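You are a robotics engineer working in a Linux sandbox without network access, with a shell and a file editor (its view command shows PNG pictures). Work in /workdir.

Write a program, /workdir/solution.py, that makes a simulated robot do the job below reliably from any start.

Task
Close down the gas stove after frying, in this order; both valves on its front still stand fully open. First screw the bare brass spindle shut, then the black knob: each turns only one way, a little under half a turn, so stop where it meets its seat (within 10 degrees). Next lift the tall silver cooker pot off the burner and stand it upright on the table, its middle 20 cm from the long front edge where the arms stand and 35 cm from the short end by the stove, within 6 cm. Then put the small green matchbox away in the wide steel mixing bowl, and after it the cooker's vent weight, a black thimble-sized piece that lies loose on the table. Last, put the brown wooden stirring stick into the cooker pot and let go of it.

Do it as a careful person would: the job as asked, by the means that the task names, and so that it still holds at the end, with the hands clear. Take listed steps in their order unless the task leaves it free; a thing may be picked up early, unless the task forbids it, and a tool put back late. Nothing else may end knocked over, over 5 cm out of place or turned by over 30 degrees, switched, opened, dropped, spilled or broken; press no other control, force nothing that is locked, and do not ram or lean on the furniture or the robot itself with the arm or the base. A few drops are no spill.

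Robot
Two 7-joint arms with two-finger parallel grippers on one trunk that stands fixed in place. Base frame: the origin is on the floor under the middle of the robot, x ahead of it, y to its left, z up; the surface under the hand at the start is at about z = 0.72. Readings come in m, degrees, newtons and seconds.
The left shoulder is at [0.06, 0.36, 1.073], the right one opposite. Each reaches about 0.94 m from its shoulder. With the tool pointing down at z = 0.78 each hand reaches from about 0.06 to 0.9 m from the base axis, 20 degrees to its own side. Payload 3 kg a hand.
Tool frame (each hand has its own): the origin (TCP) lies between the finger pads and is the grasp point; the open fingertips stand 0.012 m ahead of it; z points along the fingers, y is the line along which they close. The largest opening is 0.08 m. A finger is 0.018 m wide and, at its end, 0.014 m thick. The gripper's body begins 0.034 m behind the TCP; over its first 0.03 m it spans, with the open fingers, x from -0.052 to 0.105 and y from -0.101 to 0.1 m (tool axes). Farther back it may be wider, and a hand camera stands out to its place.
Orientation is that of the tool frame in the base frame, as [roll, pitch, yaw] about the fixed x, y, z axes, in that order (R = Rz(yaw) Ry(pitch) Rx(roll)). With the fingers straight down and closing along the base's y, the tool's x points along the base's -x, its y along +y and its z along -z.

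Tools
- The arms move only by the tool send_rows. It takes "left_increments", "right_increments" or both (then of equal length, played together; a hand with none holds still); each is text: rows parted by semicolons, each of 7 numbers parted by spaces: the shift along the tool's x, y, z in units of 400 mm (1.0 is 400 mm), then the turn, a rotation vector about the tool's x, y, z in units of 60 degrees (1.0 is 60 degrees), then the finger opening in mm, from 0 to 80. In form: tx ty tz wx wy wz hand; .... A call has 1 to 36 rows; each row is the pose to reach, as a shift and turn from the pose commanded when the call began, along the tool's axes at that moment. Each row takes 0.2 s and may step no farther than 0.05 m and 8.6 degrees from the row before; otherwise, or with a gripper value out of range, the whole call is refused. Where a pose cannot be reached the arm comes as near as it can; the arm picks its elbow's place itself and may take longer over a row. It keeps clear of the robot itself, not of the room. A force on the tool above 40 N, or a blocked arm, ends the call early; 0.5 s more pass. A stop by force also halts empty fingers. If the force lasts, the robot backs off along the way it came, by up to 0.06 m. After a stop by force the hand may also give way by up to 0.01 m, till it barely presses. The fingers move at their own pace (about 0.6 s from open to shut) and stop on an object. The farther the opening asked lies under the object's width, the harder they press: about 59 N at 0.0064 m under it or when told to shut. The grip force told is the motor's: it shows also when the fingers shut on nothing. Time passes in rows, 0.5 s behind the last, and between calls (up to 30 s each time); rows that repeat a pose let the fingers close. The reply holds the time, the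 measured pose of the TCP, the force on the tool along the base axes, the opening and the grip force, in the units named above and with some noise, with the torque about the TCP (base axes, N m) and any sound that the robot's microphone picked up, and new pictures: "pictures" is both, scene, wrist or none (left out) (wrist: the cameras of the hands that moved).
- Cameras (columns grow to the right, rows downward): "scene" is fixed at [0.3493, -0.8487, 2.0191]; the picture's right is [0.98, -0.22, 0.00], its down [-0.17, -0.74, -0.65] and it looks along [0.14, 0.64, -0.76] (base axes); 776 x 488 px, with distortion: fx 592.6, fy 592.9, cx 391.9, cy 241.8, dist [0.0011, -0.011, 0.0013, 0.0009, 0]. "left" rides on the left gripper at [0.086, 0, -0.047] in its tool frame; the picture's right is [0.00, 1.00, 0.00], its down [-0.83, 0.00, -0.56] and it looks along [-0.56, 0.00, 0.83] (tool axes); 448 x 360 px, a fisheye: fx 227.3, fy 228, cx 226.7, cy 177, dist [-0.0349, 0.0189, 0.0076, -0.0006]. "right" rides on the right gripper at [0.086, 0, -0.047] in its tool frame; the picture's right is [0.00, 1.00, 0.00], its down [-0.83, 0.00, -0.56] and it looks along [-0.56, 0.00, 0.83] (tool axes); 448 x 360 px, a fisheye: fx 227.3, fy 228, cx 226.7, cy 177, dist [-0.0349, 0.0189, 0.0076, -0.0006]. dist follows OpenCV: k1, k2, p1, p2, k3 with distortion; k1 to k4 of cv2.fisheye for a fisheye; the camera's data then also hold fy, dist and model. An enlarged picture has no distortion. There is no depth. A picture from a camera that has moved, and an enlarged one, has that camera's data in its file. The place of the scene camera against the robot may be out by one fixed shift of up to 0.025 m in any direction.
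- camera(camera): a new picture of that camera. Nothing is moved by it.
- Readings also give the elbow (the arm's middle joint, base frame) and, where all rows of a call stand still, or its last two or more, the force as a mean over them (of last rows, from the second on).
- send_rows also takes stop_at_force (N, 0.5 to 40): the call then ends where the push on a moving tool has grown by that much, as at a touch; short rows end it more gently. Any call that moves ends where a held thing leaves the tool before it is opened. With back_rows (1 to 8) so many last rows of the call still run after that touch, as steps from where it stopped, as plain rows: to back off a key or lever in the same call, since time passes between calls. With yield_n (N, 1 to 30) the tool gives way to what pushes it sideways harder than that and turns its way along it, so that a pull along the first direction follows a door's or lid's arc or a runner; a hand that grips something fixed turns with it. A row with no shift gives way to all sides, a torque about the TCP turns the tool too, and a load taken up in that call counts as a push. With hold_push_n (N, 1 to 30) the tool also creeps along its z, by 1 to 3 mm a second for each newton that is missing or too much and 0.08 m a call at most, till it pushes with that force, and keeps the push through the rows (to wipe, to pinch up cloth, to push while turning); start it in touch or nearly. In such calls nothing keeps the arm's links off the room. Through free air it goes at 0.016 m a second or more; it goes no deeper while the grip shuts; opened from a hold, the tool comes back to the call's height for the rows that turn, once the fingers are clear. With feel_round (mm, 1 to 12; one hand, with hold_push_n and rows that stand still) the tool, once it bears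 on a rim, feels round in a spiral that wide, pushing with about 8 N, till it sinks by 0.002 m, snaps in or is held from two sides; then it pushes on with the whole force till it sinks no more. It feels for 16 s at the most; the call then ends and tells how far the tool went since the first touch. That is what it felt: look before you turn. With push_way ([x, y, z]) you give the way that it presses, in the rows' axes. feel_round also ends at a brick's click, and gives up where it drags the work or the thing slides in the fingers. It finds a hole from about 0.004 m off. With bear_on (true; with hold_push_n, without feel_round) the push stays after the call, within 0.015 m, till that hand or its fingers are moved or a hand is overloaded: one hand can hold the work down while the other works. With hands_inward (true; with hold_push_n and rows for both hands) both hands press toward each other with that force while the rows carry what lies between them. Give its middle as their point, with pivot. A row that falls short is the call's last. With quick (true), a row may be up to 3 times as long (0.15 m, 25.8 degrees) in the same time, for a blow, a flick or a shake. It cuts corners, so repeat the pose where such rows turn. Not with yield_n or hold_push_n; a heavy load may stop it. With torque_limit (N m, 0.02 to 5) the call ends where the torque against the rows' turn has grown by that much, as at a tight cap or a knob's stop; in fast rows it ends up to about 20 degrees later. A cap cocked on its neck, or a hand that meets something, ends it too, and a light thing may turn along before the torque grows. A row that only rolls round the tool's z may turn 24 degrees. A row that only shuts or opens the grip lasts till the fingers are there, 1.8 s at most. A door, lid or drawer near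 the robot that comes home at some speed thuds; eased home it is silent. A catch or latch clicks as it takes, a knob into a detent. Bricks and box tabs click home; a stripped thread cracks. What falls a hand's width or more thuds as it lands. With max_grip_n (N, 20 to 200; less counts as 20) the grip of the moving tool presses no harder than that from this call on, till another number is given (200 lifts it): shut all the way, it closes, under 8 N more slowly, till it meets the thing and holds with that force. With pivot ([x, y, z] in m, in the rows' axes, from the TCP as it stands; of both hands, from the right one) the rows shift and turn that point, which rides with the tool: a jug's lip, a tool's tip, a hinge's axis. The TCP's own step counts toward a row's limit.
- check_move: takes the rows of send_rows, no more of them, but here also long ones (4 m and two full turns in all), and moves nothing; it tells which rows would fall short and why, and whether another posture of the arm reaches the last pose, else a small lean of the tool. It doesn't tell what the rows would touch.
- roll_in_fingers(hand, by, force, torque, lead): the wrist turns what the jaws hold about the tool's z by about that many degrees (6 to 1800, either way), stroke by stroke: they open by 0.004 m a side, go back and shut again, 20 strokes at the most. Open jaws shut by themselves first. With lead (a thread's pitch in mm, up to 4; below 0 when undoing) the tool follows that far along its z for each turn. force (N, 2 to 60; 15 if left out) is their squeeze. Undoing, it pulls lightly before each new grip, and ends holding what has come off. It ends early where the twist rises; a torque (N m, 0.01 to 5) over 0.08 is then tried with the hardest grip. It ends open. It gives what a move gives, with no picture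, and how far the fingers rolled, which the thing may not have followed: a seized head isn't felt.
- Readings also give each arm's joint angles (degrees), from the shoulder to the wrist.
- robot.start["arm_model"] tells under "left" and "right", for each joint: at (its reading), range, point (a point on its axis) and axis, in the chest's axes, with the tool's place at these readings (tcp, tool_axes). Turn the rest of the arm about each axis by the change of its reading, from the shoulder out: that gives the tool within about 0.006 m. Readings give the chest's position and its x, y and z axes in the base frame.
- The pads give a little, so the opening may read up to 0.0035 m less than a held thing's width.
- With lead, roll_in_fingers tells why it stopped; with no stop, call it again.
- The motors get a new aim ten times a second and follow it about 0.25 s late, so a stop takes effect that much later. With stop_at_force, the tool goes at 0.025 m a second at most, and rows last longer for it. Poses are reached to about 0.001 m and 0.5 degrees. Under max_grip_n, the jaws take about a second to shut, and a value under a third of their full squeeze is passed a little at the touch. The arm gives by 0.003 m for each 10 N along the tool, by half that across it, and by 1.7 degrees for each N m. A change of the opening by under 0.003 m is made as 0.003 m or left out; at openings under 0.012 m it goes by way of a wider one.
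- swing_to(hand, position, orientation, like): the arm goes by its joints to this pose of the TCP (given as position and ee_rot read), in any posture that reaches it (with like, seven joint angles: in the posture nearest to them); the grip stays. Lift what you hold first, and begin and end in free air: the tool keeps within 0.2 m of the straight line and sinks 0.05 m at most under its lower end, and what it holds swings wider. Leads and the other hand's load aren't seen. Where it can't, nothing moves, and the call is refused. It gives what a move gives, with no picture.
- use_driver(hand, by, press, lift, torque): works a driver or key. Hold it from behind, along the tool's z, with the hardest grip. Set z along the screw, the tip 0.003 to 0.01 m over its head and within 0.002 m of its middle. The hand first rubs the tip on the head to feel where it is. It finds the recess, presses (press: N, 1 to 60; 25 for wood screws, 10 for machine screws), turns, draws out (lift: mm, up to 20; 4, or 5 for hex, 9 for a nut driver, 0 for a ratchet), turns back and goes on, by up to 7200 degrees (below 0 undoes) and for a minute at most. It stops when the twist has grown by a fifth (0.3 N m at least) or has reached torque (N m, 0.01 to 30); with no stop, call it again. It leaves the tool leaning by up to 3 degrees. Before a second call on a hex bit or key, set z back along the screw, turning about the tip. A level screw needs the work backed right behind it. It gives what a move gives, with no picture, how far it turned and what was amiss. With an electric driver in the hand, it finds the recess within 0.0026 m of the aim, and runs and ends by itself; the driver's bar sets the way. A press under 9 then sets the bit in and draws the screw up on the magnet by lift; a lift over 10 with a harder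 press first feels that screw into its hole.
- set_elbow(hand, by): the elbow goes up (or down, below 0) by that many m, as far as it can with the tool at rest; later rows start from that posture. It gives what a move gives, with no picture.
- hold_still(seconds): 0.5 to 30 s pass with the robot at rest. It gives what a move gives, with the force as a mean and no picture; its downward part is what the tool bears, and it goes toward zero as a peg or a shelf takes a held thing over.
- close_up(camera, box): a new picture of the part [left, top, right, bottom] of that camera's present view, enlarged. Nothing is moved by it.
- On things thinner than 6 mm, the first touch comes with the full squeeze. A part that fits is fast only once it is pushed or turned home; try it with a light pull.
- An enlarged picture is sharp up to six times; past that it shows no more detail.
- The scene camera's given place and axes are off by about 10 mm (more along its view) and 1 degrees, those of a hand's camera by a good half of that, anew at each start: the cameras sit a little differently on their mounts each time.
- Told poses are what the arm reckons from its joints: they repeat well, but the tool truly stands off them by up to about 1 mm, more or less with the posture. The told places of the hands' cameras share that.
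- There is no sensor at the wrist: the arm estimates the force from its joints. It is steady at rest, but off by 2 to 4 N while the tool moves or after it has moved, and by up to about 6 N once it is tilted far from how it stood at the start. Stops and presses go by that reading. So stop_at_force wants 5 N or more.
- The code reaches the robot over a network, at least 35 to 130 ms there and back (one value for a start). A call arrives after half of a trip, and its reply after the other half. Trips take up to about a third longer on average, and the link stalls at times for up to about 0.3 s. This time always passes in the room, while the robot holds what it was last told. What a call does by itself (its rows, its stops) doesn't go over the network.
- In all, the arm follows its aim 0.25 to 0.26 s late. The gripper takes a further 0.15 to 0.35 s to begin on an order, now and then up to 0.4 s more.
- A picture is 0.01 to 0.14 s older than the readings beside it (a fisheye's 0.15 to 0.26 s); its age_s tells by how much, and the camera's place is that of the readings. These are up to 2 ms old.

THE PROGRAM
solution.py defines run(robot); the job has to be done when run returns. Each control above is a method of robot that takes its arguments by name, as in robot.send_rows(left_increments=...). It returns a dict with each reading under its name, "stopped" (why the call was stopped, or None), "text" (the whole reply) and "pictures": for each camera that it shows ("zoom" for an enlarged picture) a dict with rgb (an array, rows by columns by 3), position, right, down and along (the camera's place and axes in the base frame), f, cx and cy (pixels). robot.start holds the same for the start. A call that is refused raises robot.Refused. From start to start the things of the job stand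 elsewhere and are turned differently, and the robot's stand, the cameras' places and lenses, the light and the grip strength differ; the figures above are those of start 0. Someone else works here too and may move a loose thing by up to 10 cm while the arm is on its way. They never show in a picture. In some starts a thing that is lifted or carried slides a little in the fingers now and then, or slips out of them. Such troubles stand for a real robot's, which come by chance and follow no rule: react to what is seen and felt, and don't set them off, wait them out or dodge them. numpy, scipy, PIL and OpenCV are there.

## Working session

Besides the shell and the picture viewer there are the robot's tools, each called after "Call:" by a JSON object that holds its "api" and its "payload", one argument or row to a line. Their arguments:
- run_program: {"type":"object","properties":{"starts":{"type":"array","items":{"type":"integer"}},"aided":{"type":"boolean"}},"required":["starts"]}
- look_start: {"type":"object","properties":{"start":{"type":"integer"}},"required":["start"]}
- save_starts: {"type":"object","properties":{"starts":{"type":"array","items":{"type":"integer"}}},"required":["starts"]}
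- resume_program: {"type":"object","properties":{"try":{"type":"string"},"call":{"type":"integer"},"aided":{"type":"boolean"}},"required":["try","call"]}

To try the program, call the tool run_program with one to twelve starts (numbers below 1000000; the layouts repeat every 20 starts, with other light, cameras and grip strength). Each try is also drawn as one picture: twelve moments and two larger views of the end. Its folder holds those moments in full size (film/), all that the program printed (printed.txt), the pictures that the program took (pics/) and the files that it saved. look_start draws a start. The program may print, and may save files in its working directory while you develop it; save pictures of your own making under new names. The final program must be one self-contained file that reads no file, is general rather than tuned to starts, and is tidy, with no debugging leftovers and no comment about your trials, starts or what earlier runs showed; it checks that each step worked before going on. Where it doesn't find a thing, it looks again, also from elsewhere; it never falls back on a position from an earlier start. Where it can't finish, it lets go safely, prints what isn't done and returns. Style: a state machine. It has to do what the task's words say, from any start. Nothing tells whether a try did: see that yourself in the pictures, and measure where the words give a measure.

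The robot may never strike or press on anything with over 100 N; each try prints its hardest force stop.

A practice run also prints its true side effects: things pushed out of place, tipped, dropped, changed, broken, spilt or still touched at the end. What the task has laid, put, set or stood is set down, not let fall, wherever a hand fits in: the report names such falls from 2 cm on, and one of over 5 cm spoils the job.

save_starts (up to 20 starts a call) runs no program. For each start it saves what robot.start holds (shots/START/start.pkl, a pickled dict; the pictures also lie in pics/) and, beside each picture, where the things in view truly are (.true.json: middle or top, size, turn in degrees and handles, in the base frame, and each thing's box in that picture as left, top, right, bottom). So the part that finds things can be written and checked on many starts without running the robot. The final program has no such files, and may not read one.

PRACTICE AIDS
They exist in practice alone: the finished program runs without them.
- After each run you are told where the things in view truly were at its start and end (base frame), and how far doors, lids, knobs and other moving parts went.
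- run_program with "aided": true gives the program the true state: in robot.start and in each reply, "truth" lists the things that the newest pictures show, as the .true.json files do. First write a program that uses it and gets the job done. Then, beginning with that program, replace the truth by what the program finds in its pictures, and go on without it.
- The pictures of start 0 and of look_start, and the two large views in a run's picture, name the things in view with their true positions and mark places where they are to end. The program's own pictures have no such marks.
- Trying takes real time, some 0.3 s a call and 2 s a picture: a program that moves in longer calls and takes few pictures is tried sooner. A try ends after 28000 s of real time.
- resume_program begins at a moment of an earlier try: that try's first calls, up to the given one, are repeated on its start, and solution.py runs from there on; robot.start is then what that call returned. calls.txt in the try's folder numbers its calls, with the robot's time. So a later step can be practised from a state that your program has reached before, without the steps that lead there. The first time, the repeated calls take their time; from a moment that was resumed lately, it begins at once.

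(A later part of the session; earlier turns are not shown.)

View /workdir/v/m0.png

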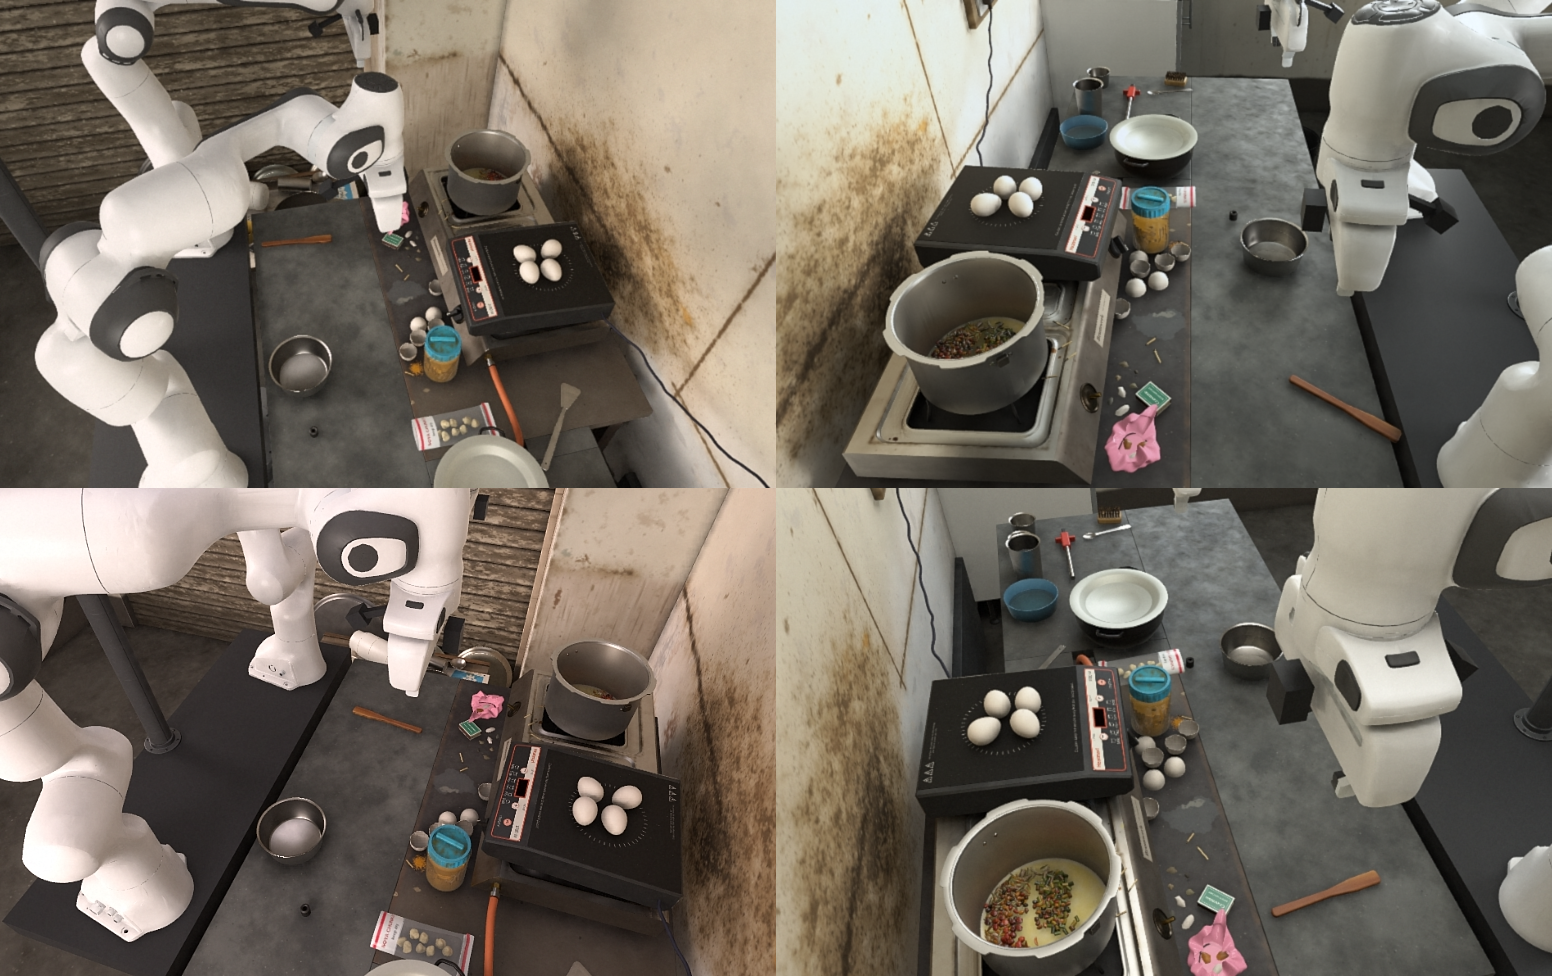

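View /workdir/v/m4.png

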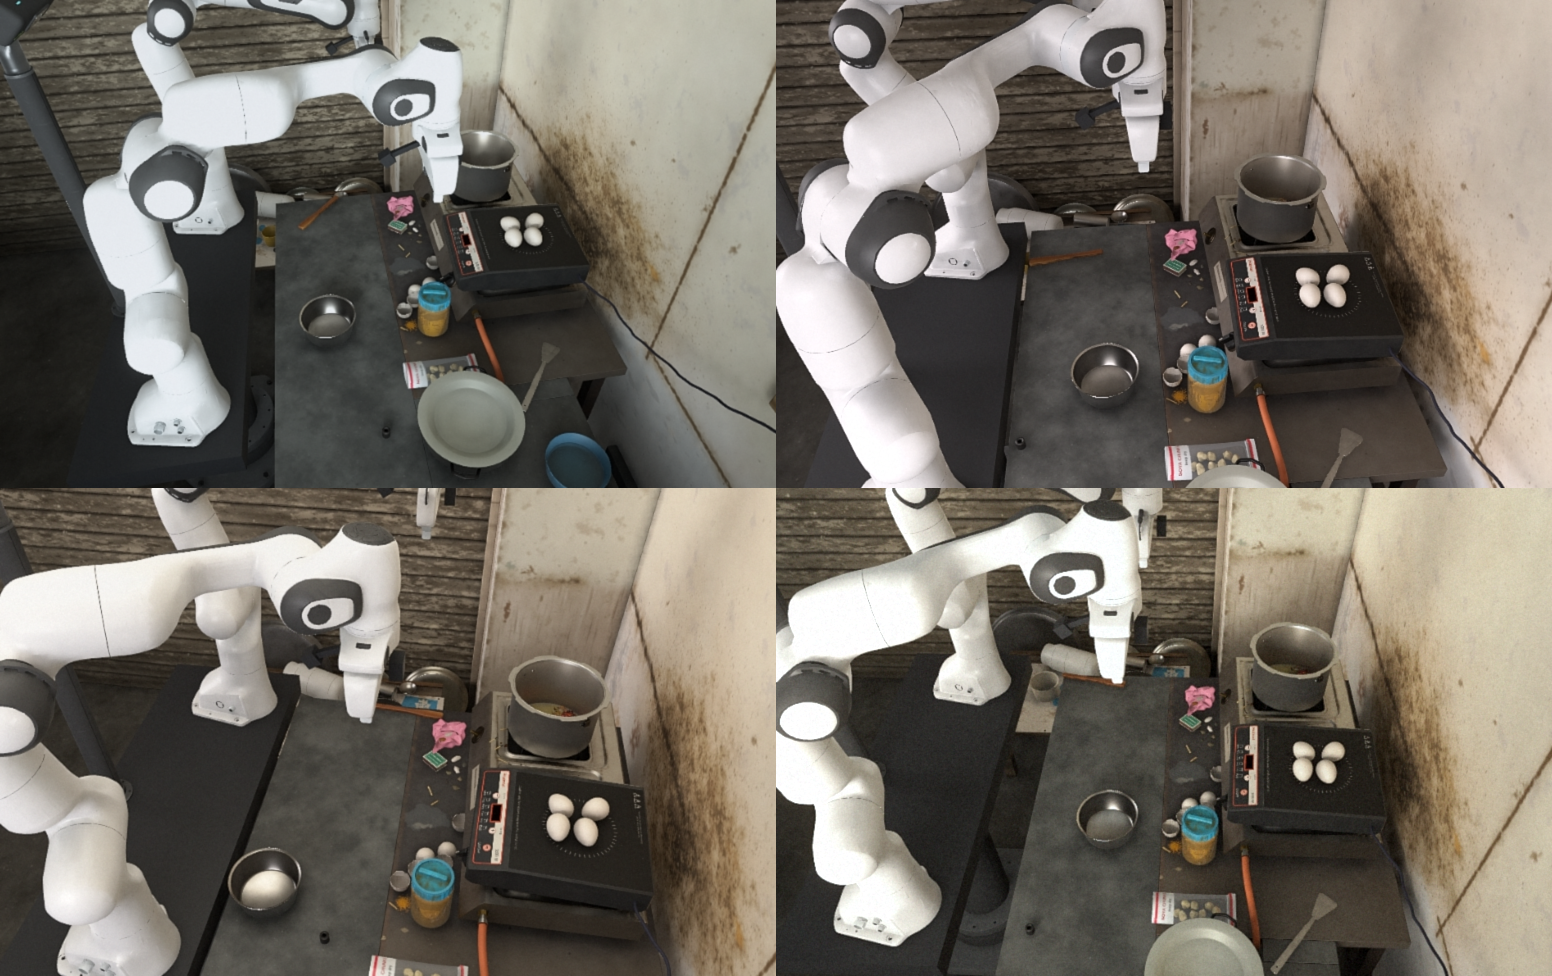

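View /workdir/v/m8.png

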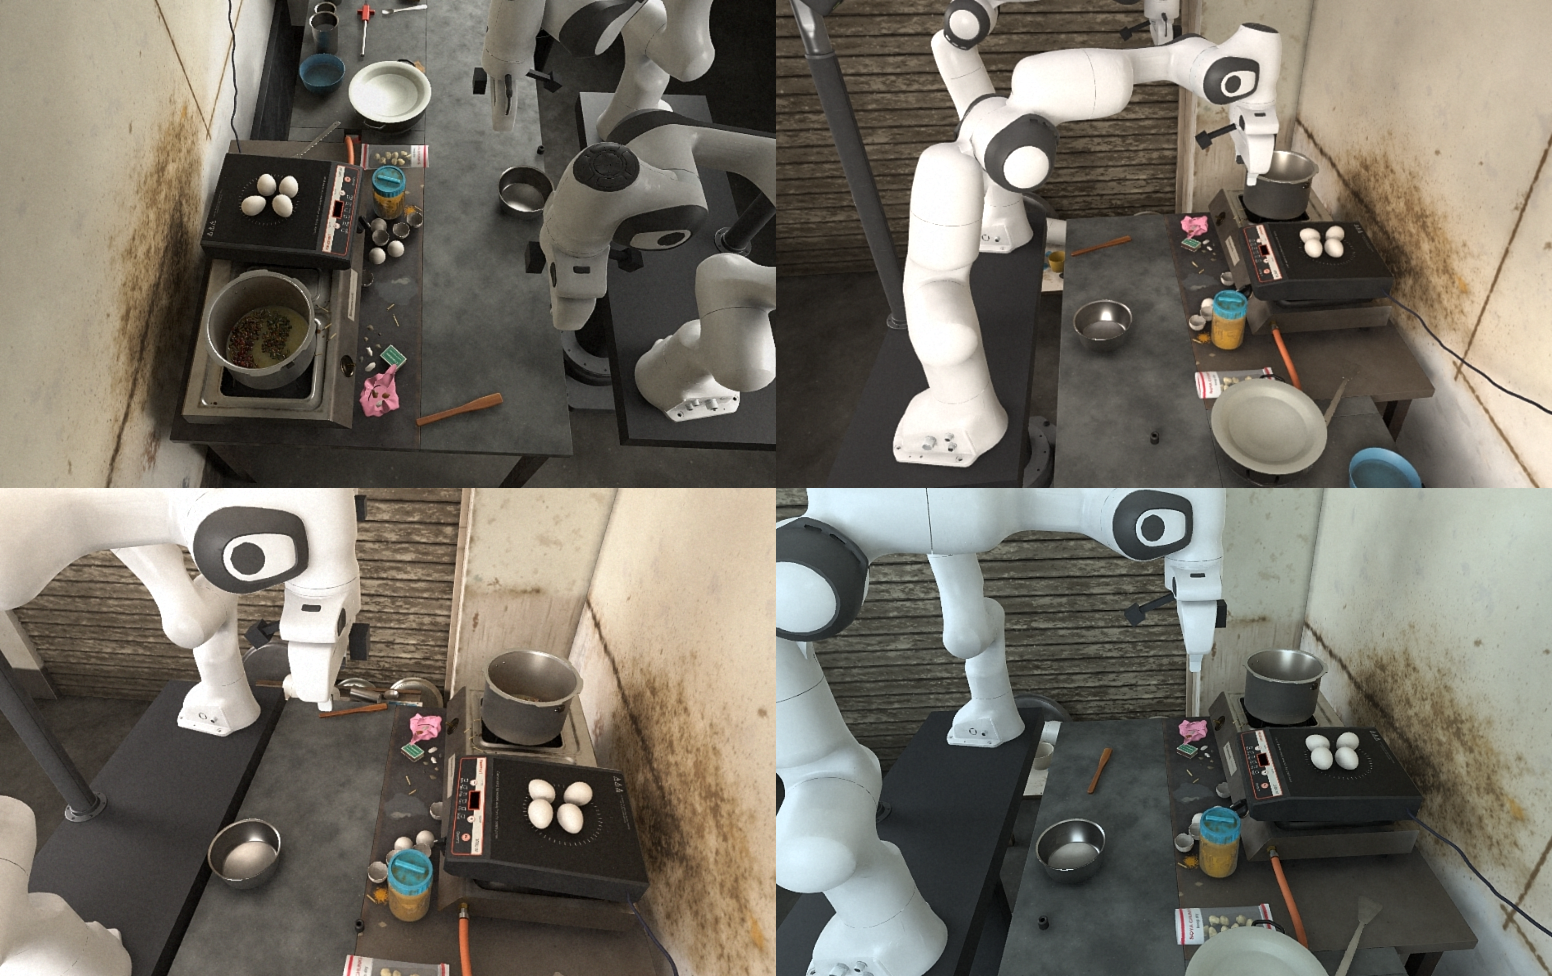

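View /workdir/v/m12.png

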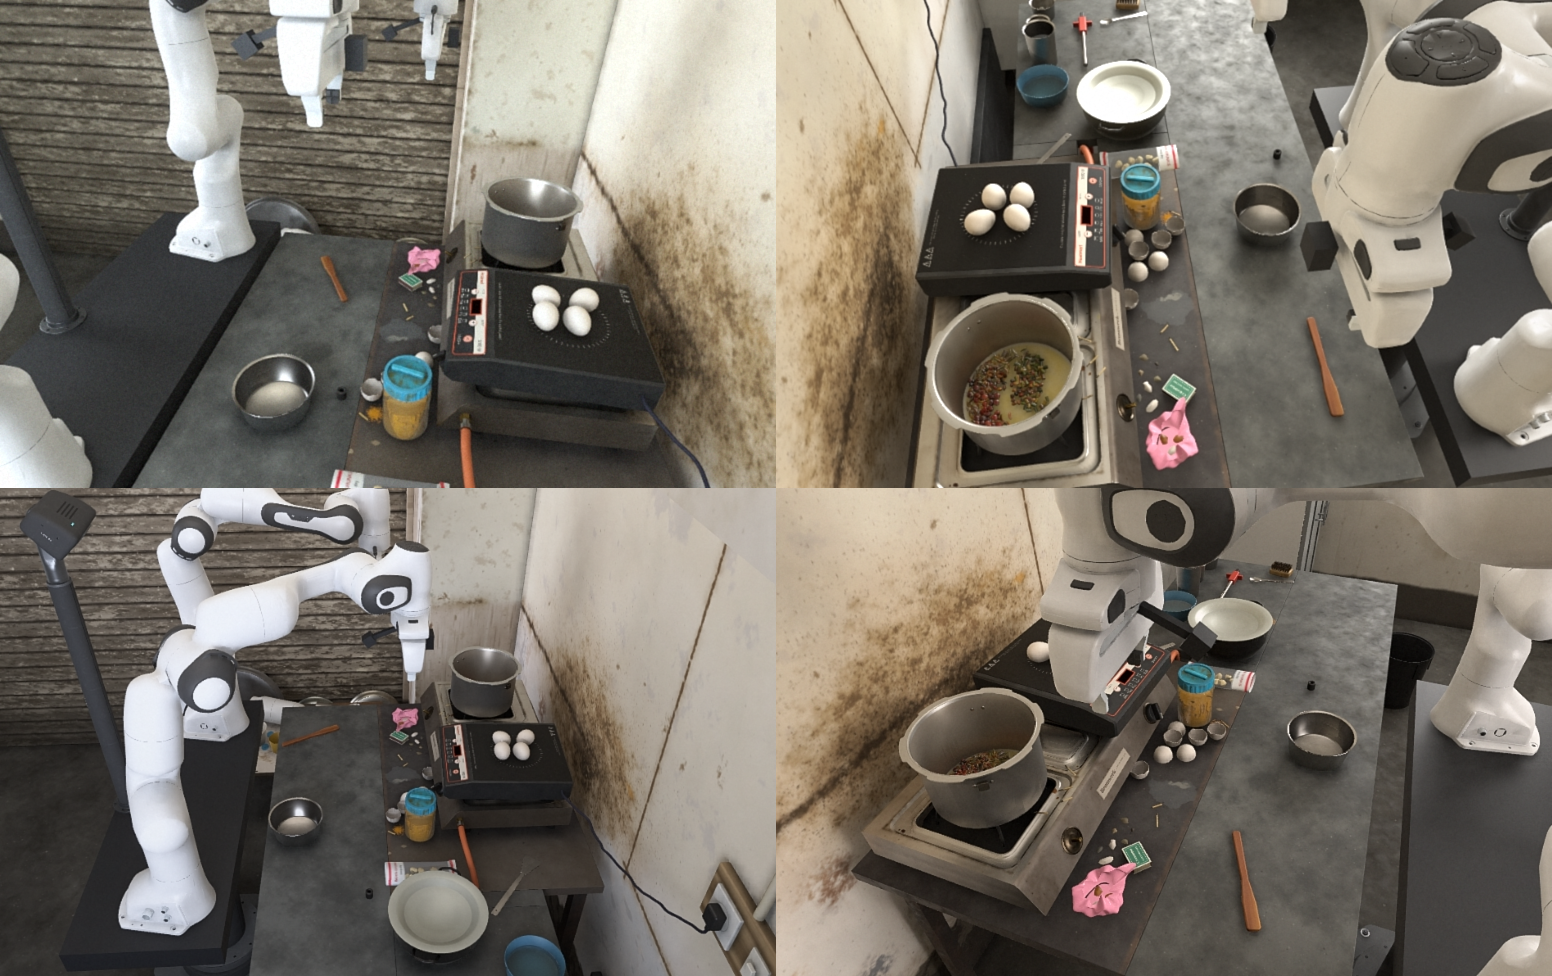

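View /workdir/v/m16.png

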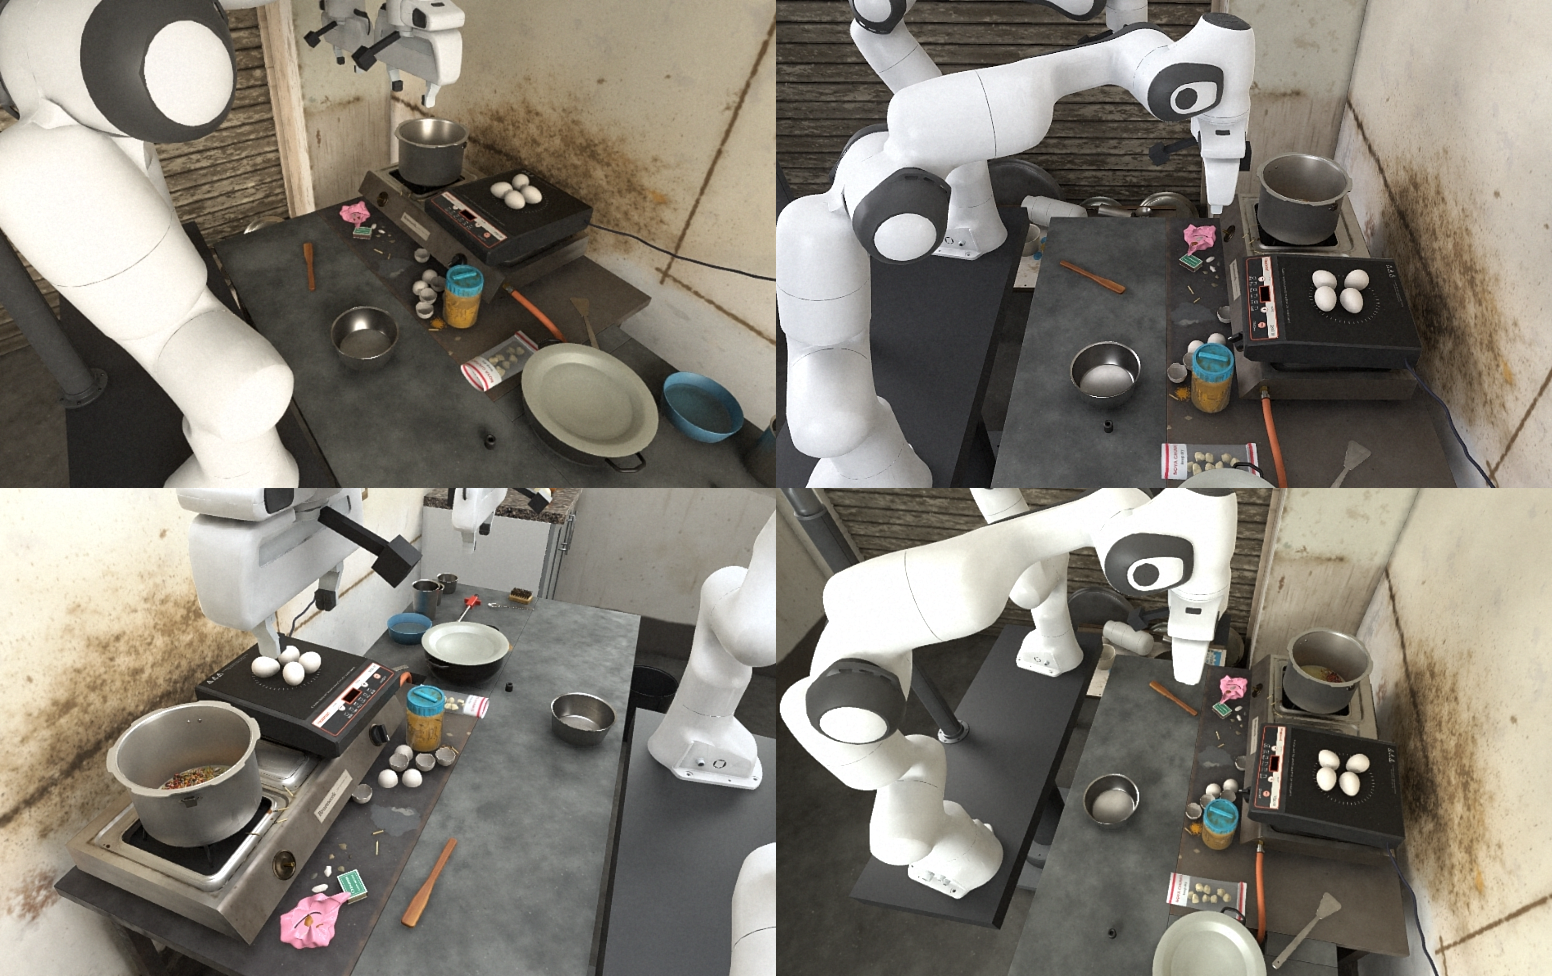

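```bash
cd /workdir; mkdir -p dev; cat > dev/base.py <<'E'
import math, pickle
import numpy as np, cv2
from scipy.spatial.transform import Rotation as Rot
np.set_printoptions(precision=4, suppress=True, linewidth=160)
DOWN = np.diag([-1.0, 1.0, -1.0])
def rot(axis, deg):
    a=np.asarray(axis,float); return Rot.from_rotvec(a/np.linalg.norm(a)*math.radians(deg)).as_matrix()
def unit(v):
    v=np.asarray(v,float); return v/np.linalg.norm(v)
class Dev:
    def __init__(s, robot):
        s.r=robot; s.last=robot.start; s.grip={h:robot.start[h+'_opening']*1000 for h in('left','right')}; s.n=0; s.log=[]
    def pose(s,h):
        return np.array(s.last[h+'_position']), Rot.from_euler('xyz',s.last[h+'_ee_rot'],degrees=True).as_matrix()
    def upd(s,rep):
        if 'left_position' in rep or 'right_position' in rep: s.last={**s.last,**rep}
        return rep
    def move(s,h,p,R,grip=None,step=0.03,ang=6,hold=1,**kw):
        if grip is not None: s.grip[h]=min(80,grip)
        while True:
            p0,R0=s.pose(h)
            d=R0.T@(np.asarray(p)-p0); w=Rot.from_matrix(R0.T@R).as_rotvec(degrees=True)
            n=max(1,math.ceil(np.linalg.norm(d)/step),math.ceil(np.linalg.norm(w)/ang))
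            m=min(n,34)
            fr=[(i+1)/n for i in range(m)]+[m/n]*hold
            rows=';'.join(' '.join('%.6f'%v for v in [*(d*f/0.4),*(w*f/60),min(80,s.grip[h])]) for f in fr)
            rep=s.upd(s.r.send_rows(**{h+'_increments':rows},**kw))
            if rep['stopped']: print('STOP',rep['stopped']); return rep
            if m==n: return rep
    def keep(s,name,pic):
        d=dict(pic); d['state']={k:v for k,v in s.last.items() if k not in('pictures','text','arm_model')}
        pickle.dump(d,open(name+'.pkl','wb')); cv2.imwrite(name+'.png',pic['rgb'][:,:,::-1]); return pic
    def pic(s,cam,name):
        return s.keep(name,s.upd(s.r.camera(camera=cam))['pictures'][cam])
    def zoom(s,cam,box,name):
        return s.keep(name,s.upd(s.r.close_up(camera=cam,box=[int(round(b)) for b in box]))['pictures']['zoom'])
def project(pic,P):
    P=np.atleast_2d(P)-pic['position']
    x,y,z=P@pic['right'],P@pic['down'],P@pic['along']
    k=pic.get('dist'); m=pic.get('model')
    if m=='fisheye':
        r=np.hypot(x,y); t=np.arctan2(r,z); td=t*(1+k[0]*t**2+k[1]*t**4+k[2]*t**6+k[3]*t**8)
        u,v=x*td/np.maximum(r,1e-12),y*td/np.maximum(r,1e-12)
    else:
        u,v=x/z,y/z
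        if m=='radial':
            r2=u*u+v*v; g=1+k[0]*r2+k[1]*r2**2+k[4]*r2**3
            u,v=u*g+2*k[2]*u*v+k[3]*(r2+2*u*u), v*g+k[2]*(r2+2*v*v)+2*k[3]*u*v
    return np.stack([pic['cx']+pic['f']*u,pic['cy']+pic.get('fy',pic['f'])*v],-1)
E
cat > dev/e1.py <<'E'
def run(robot):
    D=Dev(robot)
    sp=np.array([0.657,0.272,0.798]); kn=np.array([0.657,-0.092,0.798]); ax=unit([-0.85,0,0.53])
    print(robot.start.keys())
    def zz(cam,P,half,name):
        p=D.pic(cam,name); c=project(p,P)[0]
        z=D.zoom(cam,[c[0]-half*1.24,c[1]-half,c[0]+half*1.24,c[1]+half],name+'z')
        print(name,c,{k:(v if k!='rgb' else v.shape) for k,v in z.items()})
    zz('scene',sp,40,'s_sp'); zz('scene',kn,50,'s_kn')
    # camera above the tool, tool along the valve axis
    z=-ax; y=np.array([0,1,0.]); Rlow=np.stack([np.cross(y,z),y,z],1)
    print(Rlow)
    r=D.move('left',[0.5,0.272,1.0],DOWN); print(r['text'])
    zz('left',sp,35,'l1')
    D.move('left',[0.55,0.272,0.88],DOWN)
    zz('left',sp,35,'l2')
    D.move('left',[0.55,0.35,0.88],DOWN)
    zz('left',sp,35,'l3')
    D.move('left',[0.55,0.35,1.1],DOWN)
    D.move('right',[0.5,-0.092,1.0],DOWN)
    zz('right',kn,45,'r1')
    D.move('right',[0.55,-0.05,0.9],DOWN)
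    zz('right',kn,45,'r2')
    D.move('right',[0.55,0.03,0.88],DOWN)
    zz('right',kn,45,'r3')
    p=D.pic('scene','s_hand'); c=project(p,[0.53,0.03,0.95])[0]
    D.zoom('scene',[c[0]-160,c[1]-110,c[0]+160,c[1]+110],'s_handz')
    D.move('right',[0.5,-0.2,1.1],DOWN)
    D.move('left',[0.72,0.253,1.15],DOWN)
    zz('left',[0.833,0.253,0.96],110,'l4')
E
cat dev/base.py dev/e1.py > solution.py
```

```text
(no output)
```

Call:
{"api": "run_program", "payload": {
  "starts": [1]
}}

```text
start 1: the program ran to its end; ended at 21 s after 29 calls; force stops 0; side effects: none; picture: runs/002_start1/film.png
truly, at the start (base frame, m): brass gas spindle middle [0.661, 0.272, 0.795], turned to 160.0 degrees (shut 0.0, open 160.0); black gas knob middle [0.661, -0.092, 0.795], turned to 160.0 degrees (shut 0.0, open 160.0); pressure cooker pot middle [0.833, 0.253, 0.913], turned -90.0 degrees; cooking table top [0.535, -0.316, 0.72], turned -90.0 degrees; matchbox middle [0.572, 0.228, 0.727], turned -42.0 degrees; steel mixing bowl middle [0.332, -0.146, 0.751], turned 29.0 degrees; cooker vent weight middle [0.407, -0.288, 0.729], turned 47.0 degrees; wooden stirring stick middle [0.248, 0.229, 0.724], turned -34.0 degrees; blue jar lid middle [0.598, -0.189, 0.838], turned -90.0 degrees; power key middle [0.694, -0.147, 0.898], slid to -0.0 (shut 0.0, open 0.002)
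truly, at the end (base frame, m): brass gas spindle middle [0.661, 0.272, 0.795], turned to 160.0 degrees (shut 0.0, open 160.0); black gas knob middle [0.661, -0.092, 0.795], turned to 160.0 degrees (shut 0.0, open 160.0); pressure cooker pot middle [0.833, 0.253, 0.913], turned -90.0 degrees; cooking table top [0.535, -0.316, 0.72], turned -90.0 degrees; matchbox middle [0.572, 0.228, 0.727], turned -42.0 degrees; steel mixing bowl middle [0.332, -0.146, 0.751], turned 29.0 degrees; cooker vent weight middle [0.407, -0.288, 0.729], turned 47.0 degrees; wooden stirring stick middle [0.248, 0.229, 0.724], turned -34.0 degrees; blue jar lid middle [0.598, -0.189, 0.838], turned -90.0 degrees; power key middle [0.694, -0.147, 0.898], slid to -0.0 (shut 0.0, open 0.002); plus key middle [0.703, -0.107, 0.9], slid to -0.0 (shut 0.0, open 0.002); spent match middle [0.733, 0.262, 0.826], turned 16.0 degrees; spent match middle [0.706, 0.221, 0.826], turned 47.0 degrees; spent match middle [0.719, 0.198, 0.826], turned 42.0 degrees; spent match middle [0.733, 0.153, 0.826], turned -28.0 degrees; minus key middle [0.709, -0.017, 0.9], slid to -0.0 (shut 0.0, open 0.002)
truly, parts that move: brass gas spindle turns from 0 (shut) to 160 (open) degrees: 160 at the start, 160 to 160 on the way, 160 at the end; black gas knob turns from 0 (shut) to 160 (open) degrees: 160 at the start, 160 to 160 on the way, 160 at the end; power key slides from 0 (shut) to 2 (open) mm: -0 at the start, -0 to -0 on the way, -0 at the end; matchbox tray slides from 0 (shut) to 36 (open) mm: 0 at the start, 0 to 0 on the way, 0 at the end; plus key slides from 0 (shut) to 2 (open) mm: -0 at the start, -0 to -0 on the way, -0 at the end; minus key slides from 0 (shut) to 2 (open) mm: -0 at the start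, -0 to -0 on the way, -0 at the end
t_joint angles: [2.8, -11.5, 8.4, 142.7, 2.5, 48.8, 9.5]
left_elbow: [0.076, 0.347, 1.3988]
right_position: [0.3453, -0.3032, 1.1317]
right_ee_rot: [-179.3, -1.7, -174.7]
right_force: [-1.0, -0.1, -0.2]
right_torque: [-0.01, -0.1, 0.03]
right_opening: 0.0801
right_gripper_force: 0.1
right_joint angles: [5.5, -49.0, 4.7, 151.2, 3.1, 79.5, 2.6]
right_elbow: [-0.1239, -0.3711, 1.342]
left joints allow a turn about the tool's z of: [220.0, -110.0]
chest position: [0.0003, -0.0, 1.073]
chest axes: [[1.0, -0.0001, 0.0], [0.0001, 1.0, 0.0], [0.0, 0.0, 1.0]]
l1 [226.5182 216.9793] {'position': array([0.415 , 0.2724, 1.0478]), 'right': array([-0.0029,  1.    , -0.0038]), 'down': array([0.8287, 0.0045, 0.5596]), 'along': array([ 0.5596, -0.0015, -0.8287]), 'f': 1107.0, 'cx': 225.1, 'cy': 19.3, 'age_s': 0.198, 'rgb': (448, 448, 3)}
l2 [225.6998 263.4712] {'position': array([0.4653, 0.2728, 0.9268]), 'right': array([-0.0024,  1.    , -0.0022]), 'down': array([0.8262, 0.0033, 0.5634]), 'along': array([ 0.5634, -0.0005, -0.8262]), 'f': 1032.0, 'cx': 230.1, 'cy': -204.6, 'age_s': 0.195, 'rgb': (448, 448, 3)}
l3 [151.8199 260.1913] {'position': array([0.4641, 0.3504, 0.9281]), 'right': array([0.0057, 1.    , 0.0071]), 'down': array([ 0.8259, -0.0087,  0.5637]), 'along': array([ 0.5638,  0.0026, -0.8259]), 'f': 876.1, 'cx': 573.0, 'cy': -154.8, 'age_s': 0.215, 'rgb': (448, 448, 3)}
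r1 [226.4925 217.6796] {'position': array([ 0.4129, -0.0923,  1.0465]), 'right': array([-0.0011,  1.    ,  0.0006]), 'down': array([0.8264, 0.0006, 0.5631]), 'along': array([ 0.5631,  0.001 , -0.8264]), 'f': 848.4, 'cx': 224.8, 'cy': 58.3, 'age_s': 0.255, 'rgb': (448, 448, 3)}
r2 [187.7791 248.2576] {'position': array([ 0.4639, -0.0508,  0.9467]), 'right': array([-0.0021,  1.    ,  0.    ]), 'down': array([0.8266, 0.0017, 0.5628]), 'along': array([ 0.5628,  0.0012, -0.8266]), 'f': 770.9, 'cx': 382.9, 'cy': -54.4, 'age_s': 0.253, 'rgb': (448, 448, 3)}
r3 [115.7036 257.7815] {'position': array([0.464 , 0.029 , 0.9271]), 'right': array([-0.0012,  1.    ,  0.0029]), 'down': array([ 0.8287, -0.0007,  0.5598]), 'along': array([ 0.5598,  0.003 , -0.8287]), 'f': 546.2, 'cx': 583.5, 'cy': -40.7, 'age_s': 0.229, 'rgb': (448, 448, 3)}
l4 [225.5987 199.9805] {'position': array([0.6357, 0.2538, 1.1978]), 'right': array([-0.0028,  1.    , -0.0002]), 'down': array([0.8291, 0.0024, 0.5591]), 'along': array([ 0.5591,  0.0014, -0.8291]), 'f': 275.4, 'cx': 226.5, 'cy': 179.7, 'age_s': 0.202, 'rgb': (448, 448, 3)}
```

```bash
cd /workdir; ls runs/002_start1 runs/002_start1/*/ | head -80; cat runs/002_start1/calls.txt | cut -c1-150 | head -8; cat > mont.py <<'E'
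import sys,cv2,numpy as np
out,cols,*fs=sys.argv[1:]; cols=int(cols)
ims=[cv2.imread(f) for f in fs]
H=max(i.shape[0] for i in ims); W=max(i.shape[1] for i in ims)
rows=(len(ims)+cols-1)//cols
M=np.zeros((H*rows,W*cols,3),np.uint8)
for k,i in enumerate(ims):
    y,x=k//cols*H,k%cols*W; M[y:y+i.shape[0],x:x+i.shape[1]]=i
cv2.imwrite(out,M)
E
R=runs/002_start1; python3 mont.py v/a.png 3 $(for n in l1z l2z l3z r1z r2z r3z; do find $R -name $n.png; done);  python3 mont.py v/b.png 2 $(for n in s_spz s_knz s_handz l4z; do find $R -name $n.png; done); python3 mont.py v/c.png 3 $(for n in l1 l2 l4 r1 r2 r3; do find $R -name $n.png; done)
```

```text
runs/002_start1:
calls.txt
film
film.png
l1.pkl
l1.png
l1z.pkl
l1z.png
l2.pkl
l2.png
l2z.pkl
l2z.png
l3.pkl
l3.png
l3z.pkl
l3z.png
l4.pkl
l4.png
l4z.pkl
l4z.png
pics
printed.txt
r1.pkl
r1.png
r1z.pkl
r1z.png
r2.pkl
r2.png
r2z.pkl
r2z.png
r3.pkl
r3.png
r3z.pkl
r3z.png
s_hand.pkl
s_hand.png
s_handz.pkl
s_handz.png
s_kn.pkl
s_kn.png
s_knz.pkl
s_knz.png
s_sp.pkl
s_sp.png
s_spz.pkl
s_spz.png
solution.py

runs/002_start1/film/:
00_0s.png
01_0s.png
02_0s.png
03_0s.png
04_6s.png
05_6s.png
06_12s.png
07_12s.png
08_15s.png
09_20s.png
10_20s.png
11_21s.png

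runs/002_start1/pics/:
000_left.json
000_left.png
000_right.json
000_right.png
000_scene.json
000_scene.png
001_scene.json
001_scene.png
002_zoom.json
002_zoom.png
003_scene.json
003_scene.png
004_zoom.json
004_zoom.png
006_left.json
006_left.png
007_zoom.json
1 0.1 s camera
2 0.2 s close_up
3 0.3 s camera
4 0.4 s close_up
5 2.6 s send_rows
6 2.6 s camera
7 2.7 s close_up
8 4.5 s send_rows
```

View /workdir/v/a.png

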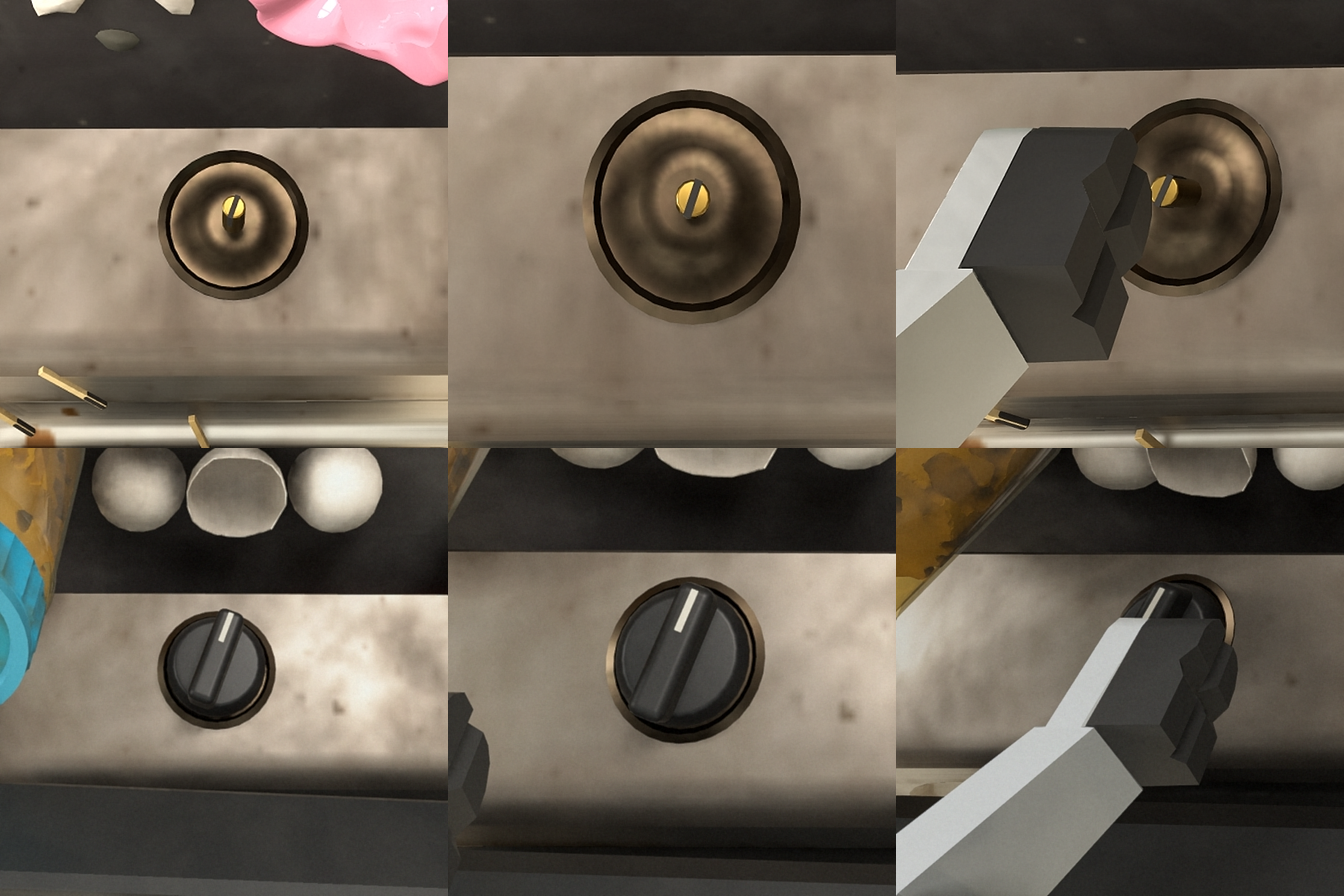

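View /workdir/v/b.png

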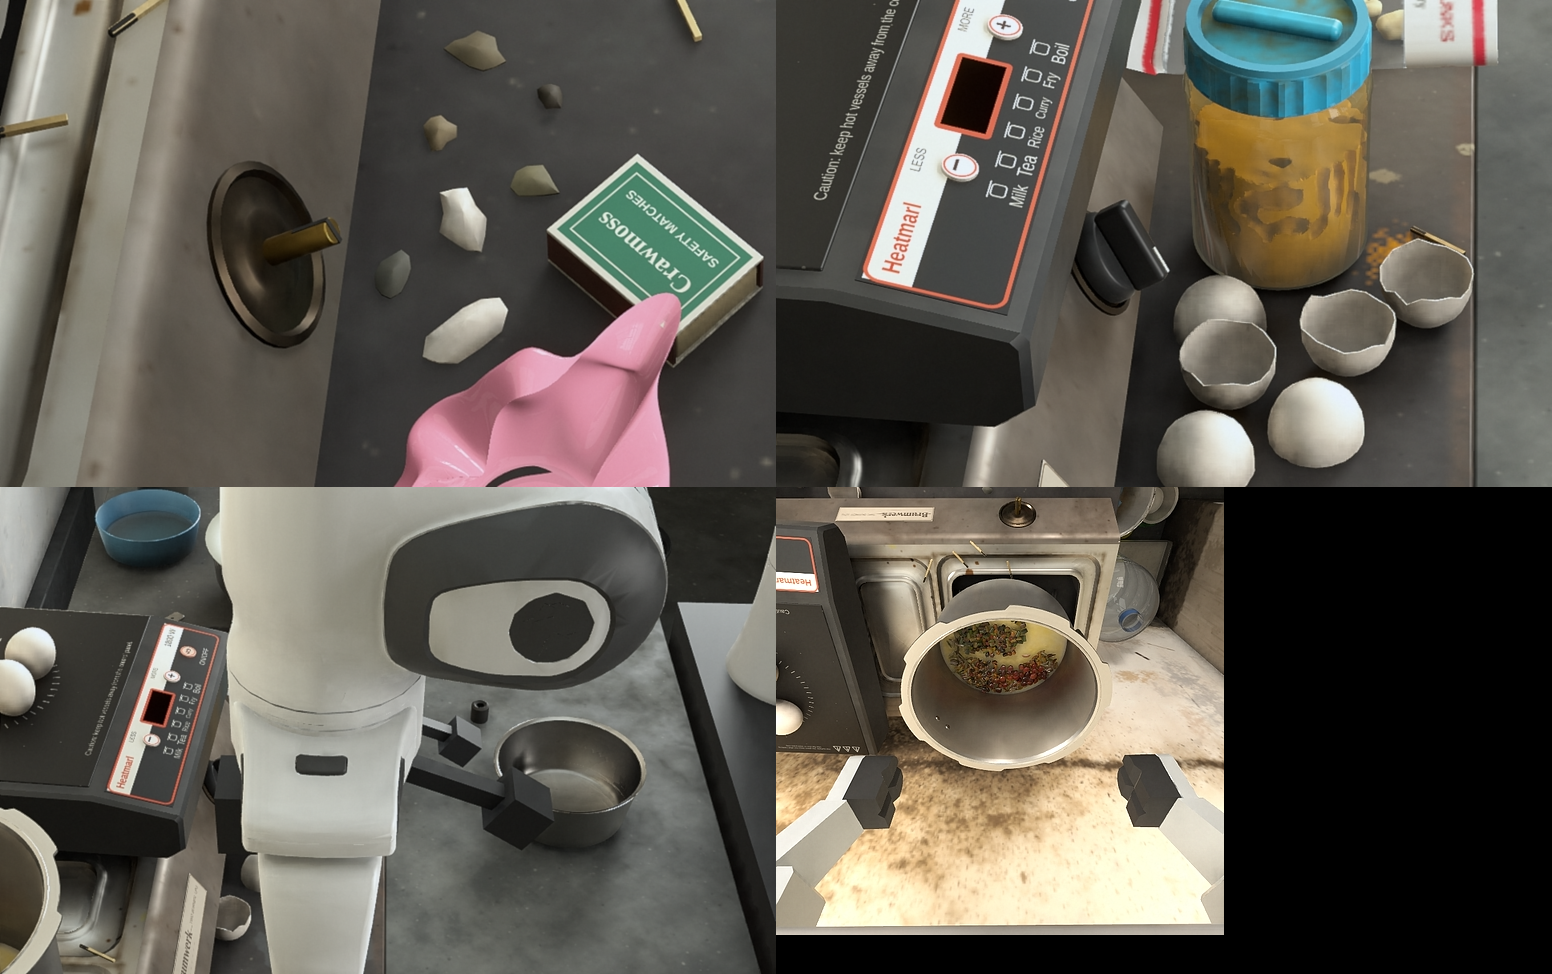

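View /workdir/v/c.png

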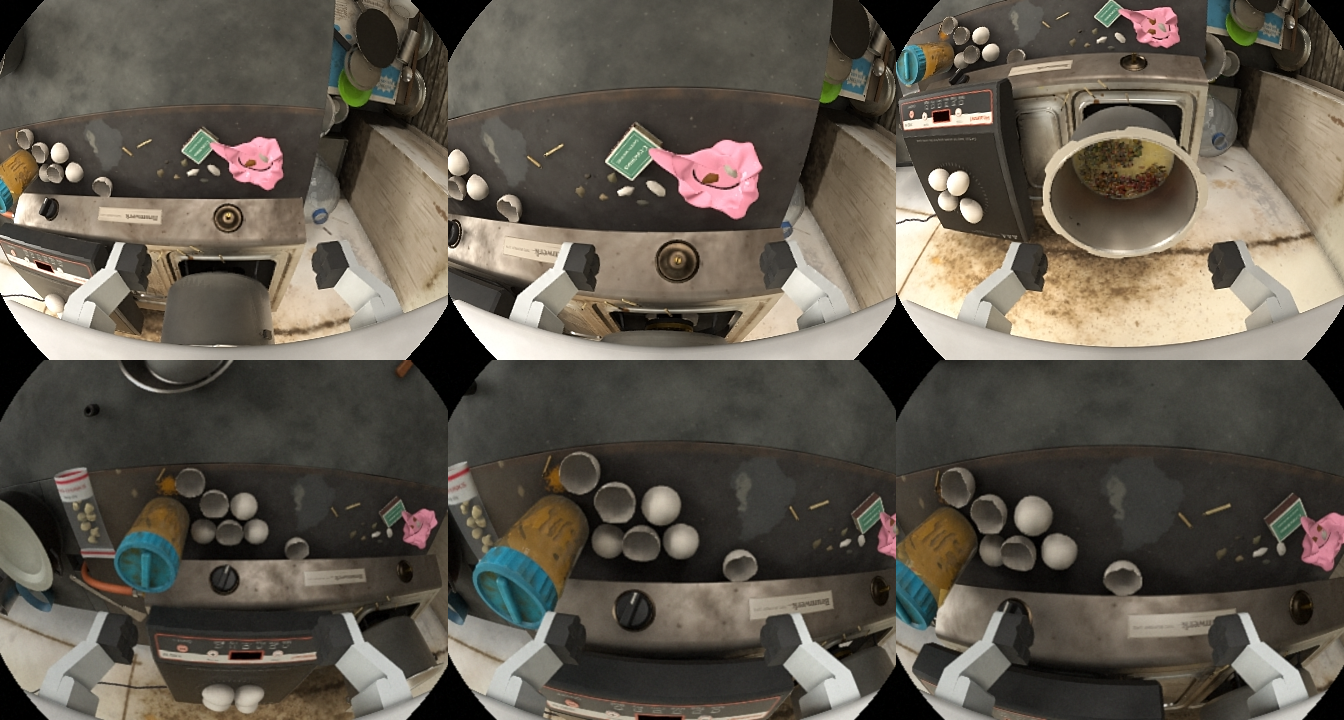

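```bash
cd /workdir; cat > dev/e2.py <<'E'
def run(robot):
    D=Dev(robot)
    CAM=np.array([0.086,0,-0.047]); AL=unit([-0.563,0,0.826])
    def aim(target,dist,yaw,tilt):
        R=rot([0,0,1],yaw)@rot([0,1,0],tilt)@DOWN
        return np.array(target)-R@AL*dist-R@CAM,R
    for h,T,yaws in (('right',[0.6,-0.09,0.76],(0,45,90,-45,-80)),('left',[0.6,0.22,0.75],(0,45,80,-45,-90))):
        k=0
        for yaw,tilt,dist in [(yaws[0],0,0.3),(yaws[0],30,0.33),(yaws[1],15,0.33),(yaws[2],10,0.36),(yaws[0],-20,0.38),(yaws[3],15,0.33),(yaws[4],10,0.36),(0,34,0.4)]:
            p,R=aim(T,dist,yaw,tilt)
            r=D.move(h,p,R,hold=2)
            print(h,k,p,D.pose(h)[0],r[h+'_joint angles'])
            D.pic(h,f'{h}{k}')
            D.zoom(h,[127,77,327,277],f'{h}{k}z')
            if h=='right':
                c=project(D.pic(h,'tmp'),[0.65,-0.11,0.81])[0]
                D.zoom(h,[c[0]-60,c[1]-60,c[0]+60,c[1]+60],f'{h}{k}k')
            k+=1
        D.move(h,[0.35,0.35 if h=='left' else -0.4,1.15],DOWN)
    # the hand from the scene camera
    S=np.array(robot.start['pictures']['scene']['position']); P=np.array([0.5,0.3,1.0])
    v=unit(P-S); side=unit(np.cross([0,0,1],v)); dn=np.cross(side,v); dn=dn if dn[2]<0 else -dn
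    for name,y in (('hx',side),('hy',v)):
        for sg in (1,-1):
            R=np.stack([np.cross(sg*y,dn),sg*y,dn],1)
            if R[0,0]<0.3 and (name=='hy' or R[1,0]>0): break
        for g in (80,10):
            r=D.move('left',P,R,grip=g,hold=5); print(name,R,r['left_position'],r['left_ee_rot'],r['left_joint angles'])
            c=project(D.pic('scene','tmp'),P-dn*0.09)[0]
            D.zoom('scene',[c[0]-130,c[1]-100,c[0]+130,c[1]+100],f'{name}{g}')
E
cat dev/base.py dev/e2.py > solution.py
```

```text
(no output)
```

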